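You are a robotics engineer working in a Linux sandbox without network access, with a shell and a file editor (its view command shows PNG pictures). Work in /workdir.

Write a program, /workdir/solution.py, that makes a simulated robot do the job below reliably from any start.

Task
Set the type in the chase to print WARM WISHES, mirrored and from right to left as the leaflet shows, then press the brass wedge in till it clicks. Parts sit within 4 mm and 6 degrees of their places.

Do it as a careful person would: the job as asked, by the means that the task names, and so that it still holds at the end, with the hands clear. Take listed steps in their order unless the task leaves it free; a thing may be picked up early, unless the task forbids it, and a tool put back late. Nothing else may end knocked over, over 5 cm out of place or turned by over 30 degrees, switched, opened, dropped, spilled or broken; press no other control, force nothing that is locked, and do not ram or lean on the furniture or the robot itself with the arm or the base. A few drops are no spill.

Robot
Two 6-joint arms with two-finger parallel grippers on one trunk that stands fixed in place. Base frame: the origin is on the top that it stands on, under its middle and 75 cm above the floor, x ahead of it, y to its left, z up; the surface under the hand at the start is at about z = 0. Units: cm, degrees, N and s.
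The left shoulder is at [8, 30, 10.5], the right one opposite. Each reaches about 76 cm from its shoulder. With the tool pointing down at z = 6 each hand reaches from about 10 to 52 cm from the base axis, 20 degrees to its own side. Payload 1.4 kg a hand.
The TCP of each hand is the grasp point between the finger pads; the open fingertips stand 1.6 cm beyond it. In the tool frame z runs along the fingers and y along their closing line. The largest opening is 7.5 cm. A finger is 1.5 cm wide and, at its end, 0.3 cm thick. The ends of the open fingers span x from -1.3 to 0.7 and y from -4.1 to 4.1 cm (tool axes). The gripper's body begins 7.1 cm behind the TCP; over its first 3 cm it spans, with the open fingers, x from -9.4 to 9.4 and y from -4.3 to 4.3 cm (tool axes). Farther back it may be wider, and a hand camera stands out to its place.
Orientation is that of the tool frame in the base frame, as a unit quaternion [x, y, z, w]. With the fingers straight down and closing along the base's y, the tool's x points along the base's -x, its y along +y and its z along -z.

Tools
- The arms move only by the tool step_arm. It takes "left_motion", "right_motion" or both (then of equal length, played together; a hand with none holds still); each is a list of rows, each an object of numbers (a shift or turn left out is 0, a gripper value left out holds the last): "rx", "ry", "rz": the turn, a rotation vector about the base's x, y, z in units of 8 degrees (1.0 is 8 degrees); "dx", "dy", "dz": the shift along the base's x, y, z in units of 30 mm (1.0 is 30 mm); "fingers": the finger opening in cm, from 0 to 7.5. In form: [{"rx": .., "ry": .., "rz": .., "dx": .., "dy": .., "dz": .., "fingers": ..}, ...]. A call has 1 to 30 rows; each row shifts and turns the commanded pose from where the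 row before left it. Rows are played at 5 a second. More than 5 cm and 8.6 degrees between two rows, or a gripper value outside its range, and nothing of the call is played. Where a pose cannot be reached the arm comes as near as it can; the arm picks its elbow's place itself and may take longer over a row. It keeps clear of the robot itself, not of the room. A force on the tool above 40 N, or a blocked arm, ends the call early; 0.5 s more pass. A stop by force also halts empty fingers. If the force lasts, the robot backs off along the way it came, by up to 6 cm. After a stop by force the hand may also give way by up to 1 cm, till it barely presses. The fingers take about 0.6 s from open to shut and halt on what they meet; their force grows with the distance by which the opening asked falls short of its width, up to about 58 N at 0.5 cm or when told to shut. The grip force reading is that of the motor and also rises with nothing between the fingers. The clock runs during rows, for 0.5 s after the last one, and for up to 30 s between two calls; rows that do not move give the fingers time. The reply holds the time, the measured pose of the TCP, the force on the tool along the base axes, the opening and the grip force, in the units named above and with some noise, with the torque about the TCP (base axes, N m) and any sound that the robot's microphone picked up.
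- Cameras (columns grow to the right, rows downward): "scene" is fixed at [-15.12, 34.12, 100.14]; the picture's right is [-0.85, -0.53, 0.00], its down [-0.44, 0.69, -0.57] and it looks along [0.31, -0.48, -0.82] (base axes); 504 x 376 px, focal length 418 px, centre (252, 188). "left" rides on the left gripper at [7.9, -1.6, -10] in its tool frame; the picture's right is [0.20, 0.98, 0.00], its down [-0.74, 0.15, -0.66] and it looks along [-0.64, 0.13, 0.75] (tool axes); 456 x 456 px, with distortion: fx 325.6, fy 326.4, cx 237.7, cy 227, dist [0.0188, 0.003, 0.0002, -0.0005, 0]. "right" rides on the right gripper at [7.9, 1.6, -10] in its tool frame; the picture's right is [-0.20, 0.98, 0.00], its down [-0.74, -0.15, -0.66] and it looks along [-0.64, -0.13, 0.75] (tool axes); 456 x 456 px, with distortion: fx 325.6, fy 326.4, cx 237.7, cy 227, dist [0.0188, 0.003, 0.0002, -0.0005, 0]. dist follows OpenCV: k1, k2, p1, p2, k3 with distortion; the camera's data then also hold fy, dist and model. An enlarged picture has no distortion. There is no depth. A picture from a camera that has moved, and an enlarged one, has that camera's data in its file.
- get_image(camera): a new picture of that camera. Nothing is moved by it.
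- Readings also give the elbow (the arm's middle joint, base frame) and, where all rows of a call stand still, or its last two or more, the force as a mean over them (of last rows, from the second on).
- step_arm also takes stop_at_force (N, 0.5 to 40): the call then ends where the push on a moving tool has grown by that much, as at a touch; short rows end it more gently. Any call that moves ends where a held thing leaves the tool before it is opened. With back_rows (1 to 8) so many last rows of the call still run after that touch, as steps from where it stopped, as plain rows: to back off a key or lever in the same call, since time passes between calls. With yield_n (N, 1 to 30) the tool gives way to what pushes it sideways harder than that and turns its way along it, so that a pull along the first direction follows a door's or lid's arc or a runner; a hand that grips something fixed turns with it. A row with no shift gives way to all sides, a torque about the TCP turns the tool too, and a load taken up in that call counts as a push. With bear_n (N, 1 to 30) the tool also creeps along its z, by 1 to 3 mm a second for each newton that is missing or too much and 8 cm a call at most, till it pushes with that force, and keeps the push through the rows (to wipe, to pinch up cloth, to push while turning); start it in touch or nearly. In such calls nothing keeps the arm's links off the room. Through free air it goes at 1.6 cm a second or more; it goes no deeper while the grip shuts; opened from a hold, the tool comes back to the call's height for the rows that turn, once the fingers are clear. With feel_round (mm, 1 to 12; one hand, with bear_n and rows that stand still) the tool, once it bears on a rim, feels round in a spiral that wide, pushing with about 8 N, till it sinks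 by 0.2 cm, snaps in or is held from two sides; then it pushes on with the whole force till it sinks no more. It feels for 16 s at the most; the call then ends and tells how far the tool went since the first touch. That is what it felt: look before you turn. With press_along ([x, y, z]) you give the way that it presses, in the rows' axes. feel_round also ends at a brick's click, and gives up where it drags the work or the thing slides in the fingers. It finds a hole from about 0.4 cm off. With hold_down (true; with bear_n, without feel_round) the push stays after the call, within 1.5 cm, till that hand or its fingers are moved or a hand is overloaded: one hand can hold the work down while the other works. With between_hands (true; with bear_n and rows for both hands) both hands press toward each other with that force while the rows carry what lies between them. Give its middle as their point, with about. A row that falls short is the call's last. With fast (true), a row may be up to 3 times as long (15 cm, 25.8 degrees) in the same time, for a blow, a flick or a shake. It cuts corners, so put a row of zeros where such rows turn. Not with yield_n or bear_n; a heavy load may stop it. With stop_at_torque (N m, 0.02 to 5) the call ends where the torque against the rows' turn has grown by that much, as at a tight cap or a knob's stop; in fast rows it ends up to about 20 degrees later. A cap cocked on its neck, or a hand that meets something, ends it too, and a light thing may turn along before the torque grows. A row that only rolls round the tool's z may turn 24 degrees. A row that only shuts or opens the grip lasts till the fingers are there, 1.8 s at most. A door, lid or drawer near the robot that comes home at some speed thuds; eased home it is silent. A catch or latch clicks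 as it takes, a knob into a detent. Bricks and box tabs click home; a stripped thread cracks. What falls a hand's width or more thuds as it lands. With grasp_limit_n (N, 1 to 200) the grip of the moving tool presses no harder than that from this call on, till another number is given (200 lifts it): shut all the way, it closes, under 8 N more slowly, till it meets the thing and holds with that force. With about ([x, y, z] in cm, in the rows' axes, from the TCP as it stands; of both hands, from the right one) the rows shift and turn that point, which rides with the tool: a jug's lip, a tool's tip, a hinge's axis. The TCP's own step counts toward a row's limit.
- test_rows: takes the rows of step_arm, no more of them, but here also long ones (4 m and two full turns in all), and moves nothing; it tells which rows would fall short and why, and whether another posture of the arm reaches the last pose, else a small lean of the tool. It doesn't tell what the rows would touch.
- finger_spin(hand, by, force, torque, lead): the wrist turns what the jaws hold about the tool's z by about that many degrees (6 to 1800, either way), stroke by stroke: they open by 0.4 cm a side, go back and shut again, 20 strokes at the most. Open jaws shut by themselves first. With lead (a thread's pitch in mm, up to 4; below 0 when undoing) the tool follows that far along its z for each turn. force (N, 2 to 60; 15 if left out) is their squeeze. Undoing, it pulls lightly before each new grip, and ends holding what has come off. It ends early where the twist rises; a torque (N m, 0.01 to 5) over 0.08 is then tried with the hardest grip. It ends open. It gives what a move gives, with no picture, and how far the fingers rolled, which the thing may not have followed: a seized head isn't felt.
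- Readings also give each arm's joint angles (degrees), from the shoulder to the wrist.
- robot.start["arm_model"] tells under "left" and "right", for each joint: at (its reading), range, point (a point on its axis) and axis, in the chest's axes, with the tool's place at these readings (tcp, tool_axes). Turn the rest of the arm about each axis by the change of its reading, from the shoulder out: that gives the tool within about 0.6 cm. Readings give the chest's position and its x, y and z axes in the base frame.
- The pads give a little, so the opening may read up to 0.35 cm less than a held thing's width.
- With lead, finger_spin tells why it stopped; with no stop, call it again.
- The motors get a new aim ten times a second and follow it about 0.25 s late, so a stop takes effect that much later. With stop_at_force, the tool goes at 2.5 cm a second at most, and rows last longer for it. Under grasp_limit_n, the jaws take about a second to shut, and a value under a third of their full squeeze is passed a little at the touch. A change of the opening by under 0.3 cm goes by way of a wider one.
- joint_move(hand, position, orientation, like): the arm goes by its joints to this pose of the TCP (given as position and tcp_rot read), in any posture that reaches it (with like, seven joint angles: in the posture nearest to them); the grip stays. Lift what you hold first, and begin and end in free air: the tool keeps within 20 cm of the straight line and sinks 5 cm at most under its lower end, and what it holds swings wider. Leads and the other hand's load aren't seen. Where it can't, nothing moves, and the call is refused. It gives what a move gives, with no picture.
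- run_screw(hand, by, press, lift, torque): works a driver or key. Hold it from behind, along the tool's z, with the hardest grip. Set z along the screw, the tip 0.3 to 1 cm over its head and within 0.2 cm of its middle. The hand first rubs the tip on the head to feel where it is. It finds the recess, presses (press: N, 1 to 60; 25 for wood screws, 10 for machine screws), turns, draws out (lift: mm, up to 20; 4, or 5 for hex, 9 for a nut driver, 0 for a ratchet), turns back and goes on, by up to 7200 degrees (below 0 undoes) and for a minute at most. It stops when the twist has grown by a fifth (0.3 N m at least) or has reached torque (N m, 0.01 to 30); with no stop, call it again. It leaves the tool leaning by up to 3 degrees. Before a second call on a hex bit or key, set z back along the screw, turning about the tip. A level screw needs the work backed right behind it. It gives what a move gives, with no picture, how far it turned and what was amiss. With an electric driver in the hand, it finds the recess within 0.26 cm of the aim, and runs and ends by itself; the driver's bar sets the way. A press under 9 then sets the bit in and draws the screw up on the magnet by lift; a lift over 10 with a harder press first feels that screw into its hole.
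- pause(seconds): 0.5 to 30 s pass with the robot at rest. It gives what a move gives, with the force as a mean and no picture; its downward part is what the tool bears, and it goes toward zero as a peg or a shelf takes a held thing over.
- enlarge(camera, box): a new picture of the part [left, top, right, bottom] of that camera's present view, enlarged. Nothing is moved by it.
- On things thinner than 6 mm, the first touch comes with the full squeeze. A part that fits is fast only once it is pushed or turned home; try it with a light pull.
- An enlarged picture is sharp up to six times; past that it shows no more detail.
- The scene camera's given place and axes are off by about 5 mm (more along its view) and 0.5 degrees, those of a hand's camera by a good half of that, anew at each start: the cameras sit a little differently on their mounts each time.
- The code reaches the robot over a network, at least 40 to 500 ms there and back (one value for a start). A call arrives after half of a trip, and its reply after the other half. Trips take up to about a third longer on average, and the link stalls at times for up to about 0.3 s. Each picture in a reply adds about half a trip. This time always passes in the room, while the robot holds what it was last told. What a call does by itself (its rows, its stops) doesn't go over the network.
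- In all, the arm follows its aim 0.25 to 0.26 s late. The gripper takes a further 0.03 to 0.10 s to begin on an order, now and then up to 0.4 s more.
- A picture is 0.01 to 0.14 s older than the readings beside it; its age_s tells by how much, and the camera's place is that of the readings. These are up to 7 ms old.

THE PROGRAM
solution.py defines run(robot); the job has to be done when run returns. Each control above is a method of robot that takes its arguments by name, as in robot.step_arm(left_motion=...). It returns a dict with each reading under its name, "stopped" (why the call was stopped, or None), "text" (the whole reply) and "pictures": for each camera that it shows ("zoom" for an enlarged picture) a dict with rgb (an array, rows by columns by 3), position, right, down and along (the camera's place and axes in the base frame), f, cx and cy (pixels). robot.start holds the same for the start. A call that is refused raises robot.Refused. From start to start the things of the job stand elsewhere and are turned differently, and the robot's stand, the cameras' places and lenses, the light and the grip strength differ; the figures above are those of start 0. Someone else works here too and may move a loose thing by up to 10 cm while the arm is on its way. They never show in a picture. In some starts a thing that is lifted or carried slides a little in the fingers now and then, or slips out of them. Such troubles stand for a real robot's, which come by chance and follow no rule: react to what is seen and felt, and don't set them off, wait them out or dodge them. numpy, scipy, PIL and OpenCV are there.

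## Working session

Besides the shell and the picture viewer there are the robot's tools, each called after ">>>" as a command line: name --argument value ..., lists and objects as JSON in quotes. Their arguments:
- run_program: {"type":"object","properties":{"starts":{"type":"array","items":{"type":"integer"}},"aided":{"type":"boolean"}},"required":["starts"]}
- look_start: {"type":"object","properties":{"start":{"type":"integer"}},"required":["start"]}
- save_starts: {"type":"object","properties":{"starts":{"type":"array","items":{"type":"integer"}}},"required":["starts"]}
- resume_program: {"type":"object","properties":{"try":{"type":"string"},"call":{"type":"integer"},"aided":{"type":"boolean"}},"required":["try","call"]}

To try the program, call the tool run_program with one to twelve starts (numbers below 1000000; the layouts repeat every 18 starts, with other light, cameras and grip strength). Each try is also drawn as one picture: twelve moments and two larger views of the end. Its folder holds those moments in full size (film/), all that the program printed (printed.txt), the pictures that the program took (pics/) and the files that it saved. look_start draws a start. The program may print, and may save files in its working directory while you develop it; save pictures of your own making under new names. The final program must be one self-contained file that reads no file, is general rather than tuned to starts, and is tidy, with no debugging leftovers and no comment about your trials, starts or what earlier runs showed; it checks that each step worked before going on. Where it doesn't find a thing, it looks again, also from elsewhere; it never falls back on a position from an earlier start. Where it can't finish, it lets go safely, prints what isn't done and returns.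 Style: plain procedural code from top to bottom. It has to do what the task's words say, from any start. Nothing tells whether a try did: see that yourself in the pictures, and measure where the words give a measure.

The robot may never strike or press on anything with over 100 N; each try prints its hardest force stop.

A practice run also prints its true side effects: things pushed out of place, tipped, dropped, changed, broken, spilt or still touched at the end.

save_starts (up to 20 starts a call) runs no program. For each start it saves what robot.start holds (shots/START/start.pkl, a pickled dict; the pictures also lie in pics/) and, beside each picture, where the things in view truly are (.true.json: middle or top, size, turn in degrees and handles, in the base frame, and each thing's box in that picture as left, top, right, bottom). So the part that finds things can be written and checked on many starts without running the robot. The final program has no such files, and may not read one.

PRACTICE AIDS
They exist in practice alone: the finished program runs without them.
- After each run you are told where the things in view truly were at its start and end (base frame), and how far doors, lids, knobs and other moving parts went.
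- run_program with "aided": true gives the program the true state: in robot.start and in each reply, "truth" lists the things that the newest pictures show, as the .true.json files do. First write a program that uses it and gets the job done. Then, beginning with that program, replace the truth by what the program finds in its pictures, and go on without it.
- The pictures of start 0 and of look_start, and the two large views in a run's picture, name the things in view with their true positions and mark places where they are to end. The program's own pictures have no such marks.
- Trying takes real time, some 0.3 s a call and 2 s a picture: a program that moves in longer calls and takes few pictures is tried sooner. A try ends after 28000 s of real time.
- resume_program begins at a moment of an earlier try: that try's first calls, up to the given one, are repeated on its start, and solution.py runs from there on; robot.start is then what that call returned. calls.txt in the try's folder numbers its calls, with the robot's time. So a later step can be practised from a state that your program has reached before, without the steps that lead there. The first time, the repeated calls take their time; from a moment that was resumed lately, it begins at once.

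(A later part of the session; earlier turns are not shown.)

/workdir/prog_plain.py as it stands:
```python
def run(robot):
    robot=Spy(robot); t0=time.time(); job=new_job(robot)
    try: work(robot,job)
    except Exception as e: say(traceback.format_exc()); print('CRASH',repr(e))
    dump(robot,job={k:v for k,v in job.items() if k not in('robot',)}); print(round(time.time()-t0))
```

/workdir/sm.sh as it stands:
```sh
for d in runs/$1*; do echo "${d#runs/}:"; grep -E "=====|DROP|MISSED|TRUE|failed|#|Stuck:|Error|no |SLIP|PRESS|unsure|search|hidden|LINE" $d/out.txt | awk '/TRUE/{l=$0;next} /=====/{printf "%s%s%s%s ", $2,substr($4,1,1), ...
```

>>> run_program --starts '[90,91,93,94,95,97,99,100]' --aided true

```text
start 90: the program ran to its end; ended at 1776 s after 888 calls; force stops 0; side effects: none; picture: runs/029_start90/film.png
truly, at the start (base frame, cm): type chase middle [26.5, -24.7, 0.9], turned -90.0 degrees; letter w block middle [27.0, 6.3, 1.6], turned -135.0 degrees; letter a block middle [10.8, -54.7, 1.2], turned 125.0 degrees; letter r block middle [53.7, 7.8, 1.2], turned -31.0 degrees; snowflake block middle [11.0, -11.4, 1.2], turned -83.0 degrees; letter w block middle [5.4, -48.6, 1.2], turned -167.0 degrees; letter i block middle [33.7, -11.4, 1.2], turned -154.0 degrees; letter s block middle [36.1, -28.1, 1.4], turned 129.0 degrees; letter h block middle [14.7, -23.5, 1.2], turned -175.0 degrees; letter e block middle [11.4, 4.8, 1.2], turned 168.0 degrees; letter s block middle [42.0, -38.5, 1.2], turned -62.0 degrees; brass wedge middle [41.6, -10.9, 1.6], turned -18.0 degrees; round album tag middle [44.5, 24.0, 1.8], turned -86.0 degrees; snowflake stud middle [32.8, 29.5, 0.4], turned -90.0 degrees; printed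 proof card middle [38.4, -22.2, 0.1], turned -93.0 degrees; teal album cover middle [44.5, 39.5, 2.3], turned -91.0 degrees
truly, at the end (base frame, cm): type chase middle [26.5, -24.7, 0.9], turned -90.0 degrees; letter w block middle [26.5, -23.8, 2.0], turned -90.0 degrees; letter a block middle [26.5, -32.3, 2.0], turned -90.0 degrees; letter r block middle [26.5, -30.4, 2.0], turned -90.0 degrees; letter m block middle [26.5, -28.4, 2.0], turned -90.0 degrees; snowflake block middle [26.5, -26.1, 2.0], turned 90.0 degrees; letter w block middle [26.5, -34.5, 2.0], turned -90.0 degrees; letter s block middle [26.6, -20.7, 2.0], turned -90.0 degrees; letter h block middle [12.1, -25.9, 0.9], turned -122.0 degrees; letter e block middle [11.4, 4.8, 1.2], turned 168.0 degrees; spacer strip middle [27.0, 69.1, 0.5], turned -92.0 degrees; spacer strip middle [27.0, 74.4, 0.5], turned -89.0 degrees; letter n block middle [23.5, 1.5, 1.6], turned -94.0 degrees; album back board middle [27.0, 55.0, 3.8], turned -90.0 degrees; green type tray middle [29.5, 1.5, 0.4], turned -90.0 degrees; blue album page middle [44.5, 55.0, 2.0], turned -89.0 degrees
Stopped: no part H is to be found. Not done: H E S wedge
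2217

start 91: the program ran to its end; ended at 1132 s after 701 calls; force stops 0; side effects: none; picture: runs/029_start91/film.png
truly, at the start (base frame, cm): type chase middle [26.5, -13.5, 0.9], turned -90.0 degrees; letter w block middle [9.1, -10.5, 1.2], turned 61.0 degrees; letter a block middle [14.7, -16.5, 1.2], turned -130.0 degrees; letter r block middle [31.0, 5.8, 1.6], turned 34.0 degrees; letter m block middle [14.9, -36.9, 1.2], turned 106.0 degrees; snowflake block middle [44.6, 19.3, 1.2], turned 4.0 degrees; letter w block middle [40.9, -52.9, 1.2], turned 31.0 degrees; letter i block middle [9.7, 8.9, 1.2], turned -98.0 degrees; letter s block middle [38.0, -32.1, 1.6], turned 5.0 degrees; letter h block middle [37.8, -22.4, 1.4], turned -149.0 degrees; letter e block middle [35.1, -8.2, 1.2], turned 84.0 degrees; letter s block middle [16.4, -22.0, 1.2], turned -8.0 degrees; brass wedge middle [40.6, -5.9, 1.6], turned 109.0 degrees; round album tag middle [44.5, 34.0, 1.8], turned -86.0 degrees; paper leaf spray middle [31.0, 32.5, 1.1], turned -90.0 degrees; leaf rest middle [31.0, 32.5, 0.4], turned -90.0 degrees
truly, at the end (base frame, cm): type chase middle [26.5, -13.5, 0.9], turned -90.0 degrees; letter w block middle [26.5, -23.3, 2.0], turned -90.0 degrees; letter a block middle [26.5, -21.1, 2.0], turned -90.0 degrees; letter r block middle [26.5, -19.2, 2.0], turned -90.0 degrees; letter m block middle [26.5, -17.2, 2.0], turned -90.0 degrees; snowflake block middle [26.5, -15.0, 2.0], turned -90.0 degrees; letter w block middle [26.5, -12.6, 2.0], turned -90.0 degrees; letter i block middle [26.5, -10.9, 2.0], turned -90.0 degrees; letter s block middle [26.5, -4.9, 2.0], turned -90.0 degrees; letter h block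 middle [26.5, -8.0, 2.0], turned -90.0 degrees; letter e block middle [26.5, -6.4, 2.0], turned -90.0 degrees; letter s block middle [26.5, -9.6, 2.0], turned -90.0 degrees; brass wedge middle [26.5, -3.2, 2.4], turned 89.0 degrees; letter o block middle [35.5, 11.5, 1.6], turned -96.0 degrees; printed proof card middle [40.9, -19.6, 0.1], turned -99.0 degrees; green type tray middle [29.5, 11.5, 0.4], turned -90.0 degrees
The line is set and the wedge has clicked home.
1177

start 93: the program ran to its end; ended at 1355 s after 520 calls; force stops 0; side effects: none; picture: runs/029_start93/film.png
truly, at the start (base frame, cm): type chase middle [28.9, -13.4, 0.9], turned -95.0 degrees; letter w block middle [26.6, 7.5, 1.6], turned -96.0 degrees; letter a block middle [39.5, -8.3, 1.2], turned -13.0 degrees; letter r block middle [45.7, 19.5, 1.2], turned 89.0 degrees; letter m block middle [16.6, -33.7, 1.2], turned -96.0 degrees; snowflake block middle [44.6, -2.7, 1.2], turned -64.0 degrees; letter w block middle [17.4, -4.5, 1.2], turned -123.0 degrees; letter i block middle [9.0, 7.0, 1.2], turned 88.0 degrees; letter s block middle [38.6, -36.7, 1.6], turned -102.0 degrees; letter h block middle [37.9, -44.6, 1.6], turned 57.0 degrees; letter e block middle [35.0, 6.3, 1.6], turned 30.0 degrees; brass wedge middle [40.0, -1.5, 1.6], turned -80.0 degrees; round album tag middle [44.5, 34.0, 1.8], turned -86.0 degrees; paper leaf spray middle [31.0, 32.5, 1.1], turned -90.0 degrees; leaf rest middle [31.0, 32.5, 0.4], turned -90.0 degrees; snowflake stud middle [32.8, 39.5, 0.4], turned -90.0 degrees
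truly, at the end (base frame, cm): type chase middle [28.9, -13.8, 0.9], turned -94.0 degrees; letter w block middle [28.2, -23.5, 2.0], turned -93.0 degrees; letter a block middle [30.1, -4.2, 2.6], turned -57.0 degrees; letter r block middle [45.7, 19.5, 1.2], turned 89.0 degrees; snowflake block middle [44.6, -2.7, 1.2], turned -64.0 degrees; letter w block middle [17.4, -4.5, 1.2], turned -123.0 degrees; letter i block middle [9.0, 7.0, 1.2], turned 88.0 degrees; letter h block middle [37.9, -44.6, 1.6], turned 57.0 degrees; letter e block middle [35.0, 6.3, 1.6], turned 30.0 degrees; letter s block middle [23.8, -53.1, 1.2], turned -65.0 degrees; brass wedge middle [40.0, -1.5, 1.6], turned -80.0 degrees; round album tag middle [44.5, 34.0, 1.8], turned -86.0 degrees; letter o block middle [35.5, 11.5, 1.6], turned -96.0 degrees; type leaflet middle [58.1, -9.0, 13.3], turned -90.0 degrees; teal album cover middle [44.5, 49.5, 2.3], turned -91.0 degrees; green type tray middle [29.5, 11.5, 0.4], turned -90.0 degrees
Stopped: no part A is to be found. Not done: A R M * W I S H E S wedge
1364

start 94: the program ran to its end; ended at 4754 s after 2182 calls; force stops 0; side effects: none; picture: runs/029_start94/film.png
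truly, at the start (base frame, cm): type chase middle [23.0, -3.0, 0.9], turned -85.0 degrees; letter w block middle [43.5, -4.4, 1.4], turned 64.0 degrees; letter a block middle [43.2, -32.9, 1.2], turned -175.0 degrees; letter r block middle [47.2, 23.8, 1.2], turned 73.0 degrees; letter m block middle [16.4, -36.4, 1.2], turned -144.0 degrees; snowflake block middle [35.6, 36.9, 1.2], turned 167.0 degrees; letter w block middle [35.5, -32.6, 1.6], turned -111.0 degrees; letter i block middle [15.7, 15.6, 1.2], turned 66.0 degrees; letter s block middle [35.8, -9.9, 1.2], turned 122.0 degrees; letter h block middle [36.1, 2.2, 1.2], turned -92.0 degrees; letter e block middle [44.0, 31.7, 1.2], turned 111.0 degrees; letter s block middle [13.1, -29.5, 1.2], turned 16.0 degrees; letter o block middle [35.5, 21.5, 1.6], turned -96.0 degrees; letter t block middle [28.5, -28.2, 1.6], turned -95.0 degrees; red type tray middle [28.5, -28.2, 0.4], turned -97.0 degrees; green type tray middle [29.5, 21.5, 0.4], turned -90.0 degrees
truly, at the end (base frame, cm): type chase middle [23.0, -3.0, 0.9], turned -85.0 degrees; letter w block middle [22.9, -2.1, 2.0], turned -85.0 degrees; letter a block middle [23.7, -10.6, 2.0], turned -85.0 degrees; letter r block middle [23.5, -8.7, 2.0], turned -85.0 degrees; letter m block middle [23.3, -6.7, 2.0], turned -85.0 degrees; snowflake block middle [23.1, -4.5, 2.0], turned 95.0 degrees; letter w block middle [23.9, -12.8, 2.0], turned -85.0 degrees; letter i block middle [22.7, -0.4, 2.0], turned 95.0 degrees; letter s block middle [22.6, 0.9, 2.0], turned -85.0 degrees; letter h block middle [22.5, 2.5, 2.0], turned -85.0 degrees; letter e block middle [22.3, 4.1, 2.0], turned -85.0 degrees; letter s block middle [11.5, -23.5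, 1.3], turned -81.0 degrees; brass wedge middle [40.3, 8.5, 1.6], turned -76.0 degrees; round album tag middle [44.5, 44.0, 1.8], turned -86.0 degrees; teal album cover middle [44.5, 59.5, 2.3], turned -91.0 degrees; snowflake stud middle [32.8, 49.5, 0.4], turned -90.0 degrees
Stopped: no part S is to be found. Not done: S wedge
4940

start 95: the program ran to its end; ended at 1780 s after 1076 calls; force stops 0; side effects: none; picture: runs/029_start95/film.png
truly, at the start (base frame, cm): type chase middle [17.5, -18.7, 0.9], turned 89.0 degrees; letter w block middle [22.7, 20.3, 1.2], turned -65.0 degrees; letter a block middle [39.0, -34.8, 1.2], turned 10.0 degrees; letter r block middle [32.8, -1.8, 1.6], turned -53.0 degrees; letter m block middle [29.1, -24.7, 1.2], turned -79.0 degrees; snowflake block middle [31.7, -10.3, 1.2], turned -28.0 degrees; letter i block middle [26.2, -18.0, 1.2], turned 49.0 degrees; letter s block middle [30.7, -18.0, 1.2], turned 124.0 degrees; letter h block middle [3.5, -48.2, 1.2], turned 67.0 degrees; letter e block middle [10.7, -2.8, 1.2], turned -159.0 degrees; letter s block middle [28.5, -30.1, 1.2], turned -155.0 degrees; brass wedge middle [25.4, -8.9, 1.6], turned -77.0 degrees; round album tag middle [39.5, 29.0, 1.8], turned -86.0 degrees; type leaflet middle [52.8, -23.7, 13.3], turned -88.0 degrees; printed proof card middle [35.5, -23.0, 0.1], turned -93.0 degrees; teal album cover middle [39.5, 44.5, 2.3], turned -91.0 degrees
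truly, at the end (base frame, cm): type chase middle [17.5, -18.7, 0.9], turned 89.0 degrees; letter w block middle [17.7, -8.9, 2.0], turned 89.0 degrees; letter a block middle [17.7, -11.2, 2.0], turned 89.0 degrees; letter r block middle [17.6, -13.0, 2.0], turned 89.0 degrees; letter m block middle [17.6, -15.0, 2.0], turned 89.0 degrees; snowflake block middle [17.5, -17.3, 2.0], turned -91.0 degrees; letter w block middle [17.5, -19.6, 2.0], turned 89.0 degrees; letter s block middle [17.3, -27.5, 2.0], turned 89.0 degrees; letter h block middle [17.4, -24.4, 2.0], turned 89.0 degrees; letter e block middle [17.4, -26.0, 2.0], turned 89.0 degrees; letter s block middle [17.4, -22.6, 2.0], turned 89.0 degrees; brass wedge middle [17.3, -29.1, 2.4], turned 89.0 degrees; letter n block middle [18.9, 5.2, 1.6], turned -94.0 degrees; paper leaf spray middle [26.0, 27.5, 1.1], turned -90.0 degrees; leaf rest middle [26.0, 27.5, 0.4], turned -90.0 degrees; green type tray middle [24.9, 5.2, 0.4], turned -90.0 degrees
The line is set and the wedge has clicked home.
1876

start 97: the program ran to its end; ended at 1407 s after 872 calls; force stops 0; side effects: none; picture: runs/029_start97/film.png
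truly, at the start (base frame, cm): type chase middle [26.0, -12.2, 0.9], turned -89.0 degrees; letter a block middle [5.2, -44.9, 1.2], turned 79.0 degrees; letter r block middle [44.4, -2.1, 1.2], turned 8.0 degrees; letter m block middle [15.3, -37.0, 1.2], turned 85.0 degrees; letter w block middle [33.9, -23.8, 1.2], turned -13.0 degrees; letter i block middle [18.2, -1.3, 1.2], turned 21.0 degrees; letter s block middle [16.7, -21.0, 1.2], turned 47.0 degrees; letter h block middle [43.4, -38.0, 1.2], turned -91.0 degrees; letter e block middle [9.8, -0.3, 1.2], turned 9.0 degrees; letter s block middle [33.2, -16.3, 1.2], turned 135.0 degrees; brass wedge middle [33.5, -11.1, 1.6], turned -37.0 degrees; round album tag middle [44.5, 34.0, 1.8], turned -86.0 degrees; paper leaf spray middle [31.0, 32.5, 1.1], turned -90.0 degrees; leaf rest middle [31.0, 32.5, 0.4], turned -90.0 degrees; snowflake stud middle [32.8, 39.5, 0.4], turned -90.0 degrees; printed proof card middle [40.5, -18.0, 0.1], turned -93.0 degrees
truly, at the end (base frame, cm): type chase middle [26.0, -12.2, 0.9], turned -89.0 degrees; letter w block middle [26.0, -11.3, 2.0], turned -89.0 degrees; letter a block middle [26.1, -19.8, 2.0], turned -89.0 degrees; letter r block middle [26.1, -17.9, 2.0], turned -89.0 degrees; letter m block middle [26.1, -15.9, 2.0], turned -89.0 degrees; snowflake block middle [26.0, -13.7, 2.0], turned 91.0 degrees; letter w block middle [26.2, -22.0, 2.0], turned -89.0 degrees; letter i block middle [26.0, -9.6, 2.0], turned 91.0 degrees; letter s block middle [25.8, -3.5, 2.0], turned -88.0 degrees; letter h block middle [25.9, -6.7, 2.0], turned -89.0 degrees; letter e block middle [25.9, -5.1, 2.0], turned -89.0 degrees; letter s block middle [25.9, -8.3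, 2.0], turned -89.0 degrees; brass wedge middle [25.8, -1.9, 2.4], turned 91.0 degrees; paper leaf spray middle [31.0, 32.5, 1.1], turned -90.0 degrees; leaf rest middle [31.0, 32.5, 0.4], turned -90.0 degrees; snowflake stud middle [32.8, 39.5, 0.4], turned -90.0 degrees
The line is set and the wedge has clicked home.
1501

start 99: the program ran to its end; ended at 1260 s after 1122 calls; force stops 5, the hardest at 44 N; side effects: none; picture: runs/029_start99/film.png
truly, at the start (base frame, cm): type chase middle [30.5, -22.2, 0.9], turned -87.0 degrees; letter w block middle [43.6, 4.3, 1.2], turned -120.0 degrees; letter a block middle [18.9, -25.0, 1.2], turned 136.0 degrees; letter r block middle [44.1, -17.9, 1.2], turned -115.0 degrees; letter m block middle [44.5, -31.8, 1.3], turned 149.0 degrees; snowflake block middle [31.1, 4.0, 1.6], turned 151.0 degrees; letter w block middle [14.8, -47.7, 1.2], turned -3.0 degrees; letter i block middle [53.2, 7.2, 1.2], turned -73.0 degrees; letter s block middle [13.7, -27.6, 1.2], turned 83.0 degrees; letter h block middle [14.2, -55.2, 1.2], turned 103.0 degrees; letter e block middle [11.9, -7.6, 1.2], turned 3.0 degrees; letter s block middle [40.4, -33.4, 1.4], turned 176.0 degrees; brass wedge middle [38.7, -13.1, 1.6], turned 118.0 degrees; printed proof card middle [40.5, -30.2, 0.1], turned -90.0 degrees; round album tag middle [44.5, 24.0, 1.8], turned -86.0 degrees; snowflake stud middle [32.8, 29.5, 0.4], turned -90.0 degrees
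truly, at the end (base frame, cm): type chase middle [30.5, -22.2, 0.9], turned -87.0 degrees; letter w block middle [17.5, -1.4, 1.2], turned 1.0 degrees; letter a block middle [18.9, -25.0, 1.2], turned 136.0 degrees; letter r block middle [44.1, -17.9, 1.2], turned -115.0 degrees; letter m block middle [44.5, -31.8, 1.3], turned 149.0 degrees; snowflake block middle [31.1, 4.0, 1.6], turned 151.0 degrees; letter i block middle [53.2, 7.2, 1.2], turned -73.0 degrees; letter h block middle [14.2, -55.2, 1.2], turned 103.0 degrees; letter e block middle [11.9, -7.6, 1.2], turned 3.0 degrees; letter s block middle [40.4, -33.4, 1.4], turned 176.0 degrees; brass wedge middle [38.7, -13.1, 1.6], turned 118.0 degrees; letter n block middle [23.6, 6.2, 1.6], turned -94.0 degrees; green type tray middle [29.6, 6.3, 0.4], turned -90.0 degrees; letter o block middle [35.6, 6.3, 1.6], turned -96.0 degrees; paper leaf spray middle [31.0, 22.5, 1.1], turned -90.0 degrees; paper rose middle [21.5, 23.0, 0.8], turned -90.0 degrees
Stopped: part W would not go into the line. Not done: W A R M * W I S H E S wedge
1519

start 100: the program ran to its end; ended at 1115 s after 796 calls; force stops 0; side effects: none; picture: runs/029_start100/film.png
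truly, at the start (base frame, cm): type chase middle [26.5, -3.8, 0.9], turned -87.0 degrees; letter w block middle [48.1, 30.1, 1.2], turned 146.0 degrees; letter a block middle [37.7, -14.8, 1.3], turned 33.0 degrees; letter r block middle [14.2, 3.7, 1.2], turned 130.0 degrees; letter m block middle [13.0, -2.3, 1.2], turned -121.0 degrees; snowflake block middle [10.1, 12.8, 1.2], turned 45.0 degrees; letter w block middle [31.4, -39.4, 1.2], turned -125.0 degrees; letter i block middle [14.3, -17.7, 1.2], turned -33.0 degrees; letter s block middle [45.2, -29.7, 1.2], turned -177.0 degrees; letter h block middle [43.4, -23.7, 1.2], turned 115.0 degrees; letter e block middle [34.4, 5.0, 1.2], turned 135.0 degrees; letter s block middle [34.3, -1.8, 1.2], turned 178.0 degrees; brass wedge middle [41.0, 2.4, 1.6], turned 139.0 degrees; letter o block middle [35.5, 21.5, 1.6], turned -96.0 degrees; letter t block middle [29.5, -28.5, 1.6], turned -88.0 degrees; red type tray middle [29.5, -28.5, 0.4], turned -90.0 degrees
truly, at the end (base frame, cm): type chase middle [26.5, -3.8, 0.9], turned -87.0 degrees; letter w block middle [26.5, -2.9, 2.0], turned -87.0 degrees; letter a block middle [26.8, -11.4, 2.0], turned -87.0 degrees; letter r block middle [26.7, -9.5, 2.0], turned -87.0 degrees; letter m block middle [26.6, -7.5, 2.0], turned -87.0 degrees; snowflake block middle [26.5, -5.3, 2.0], turned 93.0 degrees; letter w block middle [26.9, -13.6, 2.0], turned -87.0 degrees; letter i block middle [26.3, -1.2, 2.0], turned -88.0 degrees; letter s block middle [26.1, 4.8, 2.0], turned -88.0 degrees; letter h block middle [26.2, 1.7, 2.0], turned -88.0 degrees; letter e block middle [26.2, 3.3, 2.0], turned -88.0 degrees; letter s block middle [26.3, 0.1,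 2.0], turned -88.0 degrees; brass wedge middle [26.0, 6.5, 2.4], turned 92.0 degrees; printed proof card middle [40.5, -8.0, 0.1], turned -93.0 degrees; letter t block middle [29.5, -28.5, 1.6], turned -88.0 degrees; red type tray middle [29.5, -28.5, 0.4], turned -90.0 degrees
The line is set and the wedge has clicked home.
1222
```

```bash
cd /workdir; cp prog_plain.py prog.py; sh sm.sh 029 | sed 's/{ HELD PRESS[^}]*}/HP/; s/{ SLIPPED[^}]*}//g; s/{ # [^}]*out of reach[^}]*}/OOR/g; s/s\{6,\}/s+/g; s/{ hidden[^}]*}/hid/g' | grep -v ^TRUE | cut -c1-900
```

```text
029_start100:
Wr-31>put Wr0 Ar0>put Ar0 Rr0>put Rr0 Mr0 { DROP M [ 2.73 -1.82 6.95]}  Mr0>put Mr0 *r14 uussWl14>put Wr0 PICK Wr0 Il26 Sr14 Hr-12>put Hl0 El0>put El0 Sr0>put Sl0 wedgel26 SNAP HP 
029_start90:
Wr-12 Ar26 Rl36>put uRr0 ussMr26>put { DROP M [16.75 13.39 6.7 ]}  uuuuuhid Mr-31>put uuuuuuhid Ml-31>put uMr0 *r0 Wr14 Ir0 Sr0 Hr-12 { DROP H [-4.88 -5.03 7.21]}  suuuuuhid ssssoos+uuuuuuuuuuuuuuuuuuuuuuuuuuuuuuuuuuuuuuuuuuuuuuuuuuuuuuuuuuuuuuuuuuuuuuuuuuuuuuuuuuuuuuuuuuuuuuuuuuuuuuuuuuuuuuuuuuuuuuuuuuuuuuuuuu
029_start91:
Wr0 { DROP W [ -1.49 -11.96 6.55]}  Wr0 Ar-12 ussRl26 Mr-12>put Mr0 *l26 Wr43>put Wr0 Ir14 Sr-12>put Sr0 Hr14 Er0>put Er0 Sr0>put { DROP S [5.32 9.03 5.83]}  Sr0 wedgel26 SNAP HP 
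029_start93:
Wr14 Ar0>put { DROP A [-9.78 1.05 7.13]}  Ar0 PICK Ar14 PICK Ar0 PICK uuuusuussus+uussuuuuuusssssusssuusssuussussussssusus+uusuuuusuuussuus+ussuuussssuuus+uuuuusuuuuuuuuuuuuuuusssssus+uuusssus
029_start94:
Wr-12 Ar14 Rl0>put Rr0 uuMr-12>put Mr0 { DROP M [-3.03 -8.91 5.93]}  Mr0 *l0 Wr-24>put Wr14 Ir14 Sl43>put PICK Sr14 Hl14 El0 Sl-31>put HOVER PICK Sr-12>put PICK Sl43>put HOVER PICK Sl36>put HOVER PICK Sl-31>put PICK uuusSl43>put oHOVER PICK obSl36>put HOVER PICK Sl-12>put HOVER PICK Sl43>put HOVER PICK Sl26>put HOVER PICK Sl43>put HOVER PICK s+uus+uus+uuuuuuuuusssssus+Sl36>put o{ DROP S [ 24.61 -12.47 7. ]}  uuuuusuuuuuuhid s+uuusussssuuuuusuussuuusssssNOPLAN ussus+uuuuuhid suuuuuhid sssusssuuuuu{ hidden sight 1.00 body 0.56 score
029_start95:
Wl0>put Wr0 Ar26>put HOVER Ar14>put Ar0 Rr0 Mr0 { DROP M [ 5.22 -2.88 6.61]}  uuuuuuMl43>put uuuuhid suuuuuhid ssMr0 *r-12 ssWr-12>put sssussuuuuuusssssuuuuus+usssusssbs+uusbbbssuus+Wr0 Ir0 Sr0>put Sr-12 Hr14>put Hr-12 Er0 Sr0>put uuSr-31>put Sr-24 wedger-24 SNAP 
029_start97:
Wr0 { DROP W [11.25 3.99 7.05]}  uuuuuuuhid Wr-31>put uuuuWl43>put Wr0 Ar0>put HOVER PICK Ar0>put HOVER PICK Ar14>put Ar0 Rl26 Mr0 sssu*l0>put *r0 Wl14 Ir0 Sr0 Hr14 Er14 { DROP E [-12.73 -12.47 6.53]}  Er14 Sr-12>put Sr0 wedger0 { DROP wedge [-3.56 5.2 5.73]}  wedger0 { DROP wedge [-5.22 3.76 5.81]}  wedger0 SNAP 
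029_start99:
Wr-12 SET Wl14>put Wr0 MISS MISS { # 168 step_arm stopped in row 3 (right hand): the force on the tool passed its limit at 40 N (the readings ar} MISS MISS SET Wr0 MISS MISS MISS { # 288 step_arm stopped in row 4 (right hand): the force on the tool passed its limit at 42 N (the readings ar} MISS SET Wr0 MISS MISS { # 374 step_arm stopped in row 4 (right hand): the force on the tool passed its limit at 44 N (the readings ar} MISS MISS SET Wr0 MISS MISS MISS { # 497 step_arm stopped in row 2 (right hand): the force on the tool passed its limit at 43 N (the readings ar} MISS SET Wr0 MISS MISS MISS MISS SET Wr14 MISS MISS { # 673 step_arm stopped in row 3 (right hand): the force on the tool passed its limit at 40 N (the readings ar} MISS MISS SET Wr0 MISS MISS MISS MISS SET Wr0>put Wr0>put Wr0>put Wr0>put Wr0>put Wr0>put Wr0>put Wr0>put Wr0>put Wr0>put Wr0>put Wr0>put Wr0>put Wr0>put Wr0>put
```

```bash
cd /workdir && head -60 runs/029_start99/out.txt | cut -c1-200; cat ov.py | head -30
```

```text
chase [ 30.22 -22.44  -1.41] WHSE?RAMWw?I?*ON
   examine W [ 14.16 -48.02   0.93] 11.048985022079952 9.89256129084612
   examine W [43.33  3.56  0.8 ] 13.671495909691265 9.676213265783389
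===== W 24 right -12  cam 1.0 face 0 [ 14.63 -47.92   1.27] True 49
   sight W sight 1.00 body 0.84 ink 0.86 like 0.90 score 13.30 tan 0.62 brass 0.00 [ 0.2   0.12  0.01 -0.81 -0.3   0.19]
   sight W sight 1.00 body 0.80 ink 0.84 like 0.87 score 12.25 tan 0.64 brass 0.00 [ 0.06  0.02  0.07 -0.2   0.06  0.33]
   at [-0.05 -0.09  0.05 -0.21  0.23 -0.1 ]
   closed 2.51 57.7
   load sight 0.79 body 0.81 ink 0.71 score 8.02 [-0.17  0.   -0.06 -0.51  0.97  0.04] False
   chase 2 sight 0.55 body 0.70 ink 0.00 score 25.25 [ 0.07 -0.2  -0.03 -0.3   1.17  0.49]
   rolls [34.78 16.44 33.81 21.37 38.4 ] [0.19 0.72 0.69 0.77 0.74] [2.17 2.08 2.3  2.21]
      steer [ -0.25  -0.48   1.01 -17.43  -0.27   0.47] [2. 3. 1.]
      steer [ 0.04  0.15 -0.06 -0.34  0.12  0.05] [ 3. -0.  2.]
   load sight 0.80 body 0.77 ink 0.76 score 8.39 [-0.2  -0.03 -0.03 -0.03  0.82 -0.13] False
   chase 0.25 sight 0.45 body 0.58 ink 0.00 score 7.74 [ 0.04  0.13  0.04  0.27 -0.26  0.17]
      steer [-0.   -0.    0.98 -0.17  0.45  0.17] [ 3. -0.  2.]
      steer [-0.01  0.01  0.2   0.13  0.42  0.36] [ 0. -1.  1.]
      steer [-0.01  0.09  1.02  0.13  0.42  0.36] [ 0. -1.  1.]
      steer [-0.01 -0.13 -0.06  0.24  0.06 -0.01] [ 0. -2.  2.]
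      follow 0.29 [-0.01 -0.13 -0.06  0.24  0.06 -0.01] [ 0. -2.  2.]
      follow 0.16 [-0.09  0.02 -0.15  0.09  0.07 -0.02] [ 2. -0. -1.]
      follow 0.02 [-0.1   0.16  0.02  0.36  0.15 -0.06] [1. 0. 0.]
      follow -0.01 [-0.06  0.41  0.17  0.84  0.11  0.06] [2. 1. 0.]
      follow 0.05 [ 0.06  0.73  0.08  2.21 -0.34  0.05] [-0.  0.  0.]
      follow 0.0 [ 0.11  0.68  0.02  2.04 -0.3  -0.02] [-2. -0. -1.]
      follow -0.13 [ 0.1   0.55 -0.01  1.96 -0.7  -0.07] [-2. -0. -0.]
      follow -0.28 [ 0.06  0.22 -0.14  1.07 -0.79  0.16] [-4. -0. -2.]
   load sight 0.74 body 0.58 ink 0.79 score 5.75 [-0.15  0.01 -0.14 -0.55 -0.04 -0.25] False
   chase 0.25 sight 0.35 body 0.61 ink 0.00 score 6.79 [-0.04 -0.06 -0.06 -0.14 -0.14 -0.39]
      led [ 0.19 -0.07  0.26 -0.04 -0.01  0.33] [-2.  0. -1.]
      steer [ 0.19 -0.07  0.01 -0.04 -0.01  0.33] [-2.  0. -1.]
      steer [-1.01 -0.07 -0.04 -0.04 -0.01  0.33] [-2.  0. -1.]
      steer [-0.06 -0.06 -0.01 -0.35 -0.01 -0.19] [ 1.  1. -1.]
   load sight 0.69 body 0.62 ink 0.81 score 6.21 [-0.14  0.   -0.15 -0.05  0.11 -0.39] False
   chase 0.2 sight 0.32 body 0.59 ink 0.00 score 5.28 [ 0.2   0.06  0.03  0.02  0.11 -0.04]
      steer [-0.25 -0.1  -0.02  0.09 -0.27  0.08] [ 1.  1. -1.]
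      steer [-0.12 -0.14 -0.1  -0.27  0.23  0.28] [-5.  2. -2.]
      steer [-0.13 -0.1  -0.08  0.04  0.78 -0.17] [ 1.  2. -1.]
      steer [-0.14 -0.11 -0.06  0.02  0.62 -0.01] [ 1.  1. -1.]
   load sight 0.71 body 0.64 ink 0.80 score 6.54 [-0.13  0.01 -0.15 -0.16  0.14 -0.24] False
   chase 0.2 sight 0.33 body 0.58 ink 0.00 score 4.92 [ 0.2   0.01 -0.   -0.08 -0.23 -0.05]
      steer [-0.33 -0.11 -0.09  0.02  0.82 -0.13] [ 1.  1. -1.]
      steer [-0.31 -0.12 -0.09  0.02  0.82 -0.12] [-0.  2.  0.]
      steer [-0.3  -0.09 -0.05  0.04  0.57  0.29] [ 1.  2. -1.]
      steer [-0.26 -0.13 -0.04 -0.11  0.58  0.19] [-1.  4. -1.]
   load sight 0.79 body 0.65 ink 0.81 score 7.09 [-0.11  0.01 -0.16 -0.12  0.47 -0.24] False
   chase 0.2 sight 0.30 body 0.63 ink 0.00 score 6.80 [-0.29 -0.03  0.01 -0.03 -0.16 -0.03]
      steer [-0.3  -0.1   0.04 -0.04  0.41  0.22] [-1.  4. -1.]
      steer [-0.29 -0.03  0.03  0.11  0.4   0.32] [1. 6. 1.]
      steer [-0.26 -0.03  0.01  0.11  0.41  0.23] [-5.  8.  0.]
      steer [ 0.09 -0.03  0.21  0.11  0.41  0.23] [-5.  8.  0.]
      steer [ 0.1  -0.04  0.18 -0.19  0.42  0.05] [-3.  5.  1.]
      steer [ 0.08 -0.04  0.07 -0.26  0.17 -0.04] [-1.  4.  3.]
      final [ 0.08 -0.04  0.07 -0.26  0.17 -0.04] [-1.  4.  3.]
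   chase 0.4 sight 0.64 body 0.75 ink 0.00 score 37.59 [ 0.54 -0.03 -0.26  0.06 -0.84 -0.28]
   seat sight 0.79 body 0.57 ink 0.35 score -0.89 [ 0.24 -0.02 -0.04  0.58 -0.03  0.23]
   set failed
   examine W [ 30.9  -31.82   2.11] 14.389859441236075 13.539853851453747
   chase 3 sight 0.73 body 0.69 ink 0.00 score 33.44 [ 0.11  0.22 -0.21  0.23 -1.15 -0.53]
===== W 79 left 14  cam 1.0 face 0 [43.64  4.15  1.24] (array([21.5, -5.5]), 0) 108
from off import *
d=load(sys.argv[1]); job=job_of(d['start']); L={l['n']:l for l in d['log']}
for h in HANDS: job[h]=d['job'][h]
ns=sorted({f['n'] for f in d['fits']})
if len(sys.argv)<3: print([(n,''.join(sorted({f['kind'][0] for f in d['fits'] if f['n']==n}))) for n in ns]); sys.exit()
ims=[]; k=float(sys.argv[4]) if len(sys.argv)>4 else 1
for n in eval(sys.argv[2]):
    set_line(job,[l for m,l in d['lines'] if m<n][-1]); v=view_in(job,L[n]); im=bright(v['rgb'],k); F=[f for f in d['fits'] if f['n']==n and f['res']]
    for kind in {f['kind'] for f in F}:
        f=max([f for f in F if f['kind']==kind],key=lambda f:f['res']['score']); v['pose']=f['cam']
        draw(im,v if kind==CHASE else {**v,'clear':np.ones_like(v['clear'])},kind,f['res']['pose'],(255,0,0) if kind==CHASE else (0,255,0),k,f['others'])
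    cv2.putText(im,str(n),(3,24),0,.9,(255,255,0),2); ims.append(im)
show(ims,int(sys.argv[3]))
```

```bash
cd /workdir && python ov.py 029_start99 | cut -c1-300; sed -n 60,110p runs/029_start99/out.txt | cut -c1-160
```

```text
[(28, 'W'), (30, 'W'), (37, 'Wc'), (45, 'Wc'), (56, 'Wc'), (58, 'Wc'), (62, 'Wc'), (66, 'Wc'), (74, 'Wc'), (78, 'c'), (84, 'W'), (86, 'W'), (97, 'W'), (110, 'W'), (113, 'W'), (119, 'Wc'), (127, 'Wc'), (142, 'Wc'), (145, 'Wc'), (160, 'Wc'), (164, 'Wc'), (171, 'Wc'), (186, 'Wc'), (191, 'W'), (204, 'W'
===== W 79 left 14  cam 1.0 face 0 [43.64  4.15  1.24] (array([21.5, -5.5]), 0) 108
   sight W sight 1.00 body 0.77 ink 0.76 like 0.89 score 10.30 tan 0.72 brass 0.00 [ 0.29 -0.2   0.04 -1.02 -0.47 -0.1 ]
   sight W sight 1.00 body 0.79 ink 0.75 like 0.86 score 10.58 tan 0.72 brass 0.00 [0.06 0.05 0.02 0.84 1.87 0.47]
   at [-0.02 -0.03  0.09  0.07 -0.01 -0.17]
   closed 2.42 58.2
   load sight 0.80 body 0.79 ink 0.66 score 7.22 [-0.05  0.01 -0.05  0.32  0.16 -0.51] False
   put [-0.01  0.09 -0.36  0.36 -0.03 -0.07] [-3.  2.  5.]
===== W 104 right 0  cam 1.0 face 0 [21.48 -5.43  1.57] True 150
   sight W sight 1.00 body 0.86 ink 0.85 like 0.88 score 13.64 tan 0.66 brass 0.00 [-0.49  0.26 -0.22  1.4  -0.11  0.39]
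   sight W sight 1.00 body 0.83 ink 0.80 like 0.85 score 12.29 tan 0.65 brass 0.00 [ 0.03  0.02 -0.    0.32 -0.06  0.17]
   at [ 0.03 -0.06  0.05 -0.2  -0.13  0.  ]
   closed 2.49 57.5
   load sight 0.78 body 0.88 ink 0.61 score 7.38 [-0.23 -0.01 -0.06 -0.22  0.87  0.09] False
   chase 2 sight 0.56 body 0.68 ink 0.00 score 23.33 [ 0.   -0.    0.17  0.23  1.41  0.23]
   rolls [31.71 14.67 32.67 19.73 32.36] [-0.24 -0.12 -0.25 -0.21 -0.25] [-0.36 -0.74 -0.62 -0.75]
      steer [ 0.12  0.38  1.14 16.67 -0.17  0.21] [2. 1. 2.]
      steer [-0.01  0.03  0.1   0.46 -0.36  0.26] [ 3.  0. -1.]
   load sight 0.78 body 0.83 ink 0.65 score 7.21 [-0.16 -0.   -0.13 -0.23  1.3   0.06] False
   chase 0.25 sight 0.45 body 0.64 ink 0.00 score 11.68 [ 0.02 -0.22  0.13 -0.09  0.08 -0.11]
      steer [ 0.04  0.32  1.2   0.54 -0.85  0.52] [ 3.  0. -1.]
      steer [ 0.02  0.31  0.85  1.04 -0.26  0.19] [3. 1. 6.]
      steer [ 0.05  0.27  0.77  1.04 -0.1   0.16] [ 0.  3. 10.]
      blocked [-0.5   0.05 -1.65]
      steer [ 0.08  0.13  1.73 -0.03 -0.02  0.01] [-3.  1.  1.]
      steer [ 0.09  0.29  1.53  0.37 -0.13 -0.14] [ 3.  4. 15.]
      steer [ 0.11  0.05  1.33  1.19 -0.97 -0.2 ] [ 2.  3. 23.]
      blocked [-0.29  0.17 -2.88]
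      follow -0.36 [ 0.17  0.06  1.63  0.71 -0.44  0.05] [-2.  2.  9.]
      follow -0.31 [ 0.16 -0.17  1.6   0.22 -0.62 -0.16] [-1.  1. 10.]
      follow -0.28 [ 0.14 -0.42  1.63 -0.29 -0.63 -0.31] [-3.  0. 12.]
      follow -0.22 [ 0.14 -0.64  1.72 -1.02 -0.7  -0.36] [-2. -0. 12.]
      follow -0.2 [ 0.18 -0.88  1.82 -1.94 -1.04 -0.29] [ 4.  2. 14.]
      follow -0.19 [ 0.19 -0.87  1.83 -1.47 -1.   -0.45] [ 2.  1. 16.]
      follow -0.04 [ 0.17 -0.72  1.81 -1.09 -1.35 -0.74] [ 0.  1. 17.]
      follow -0.03 [ 0.14 -0.53  1.81 -0.98 -1.41 -0.72] [-1.  1. 16.]
   load sight 0.78 body 0.75 ink 0.64 score 5.93 [-0.19  0.01 -0.11 -0.66  1.08 -0.09] False
   chase 0.25 sight 0.45 body 0.72 ink 0.00 score 21.72 [-0.17  0.15 -0.13  0.01  0.28  0.45]
      led [ 0.24 -0.27  2.2  -0.36 -1.58 -0.88] [ 1.  0. 17.]
   MISSED 17.0 [ 0.24 -0.27  2.2 ]
      steer [ 0.18  0.18 -0.62 16.64 -1.7  -0.64] [-3. -0.  5.]
      steer [ 0.25 -0.06 -0.15 -0.39 -0.68  0.39] [-2. -1.  4.]
   load sight 0.79 body 0.79 ink 0.69 score 7.25 [-0.18 -0.   -0.12 -0.42  1.16 -0.13] False
   chase 0.25 sight 0.41 body 0.64 ink 0.00 score 10.71 [ 0.01 -0.15  0.15 -0.04  0.1  -0.42]
      steer [ 0.25  0.22  0.88 -0.11 -0.84  0.87] [-2. -1.  4.]
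      steer [ 0.18  0.25  0.8   0.39 -0.59  0.42] [ 3. -0. 10.]
      steer [ 0.14  0.28  0.69  0.55 -0.64  0.09] [ 4. -0. 16.]
      blocked [-0.51  0.27 -1.5 ]
      steer [ 0.21  0.05  1.5   0.15  0.02 -0.56] [-3. -1.  7.]
      steer [ 0.18  0.2   1.39  0.4  -0.06 -0.47] [ 4.  0. 17.]
      steer [ 0.12 -0.03  1.17 -0.11 -1.41  0.29] [ 3.  0. 26.]
      blocked [-0.17  0.27 -2.57]
```

```bash
cd /workdir && python ov.py 029_start99 "[37,45,58,66,74,78]" 3 1.2
```

```text
(no output)
```

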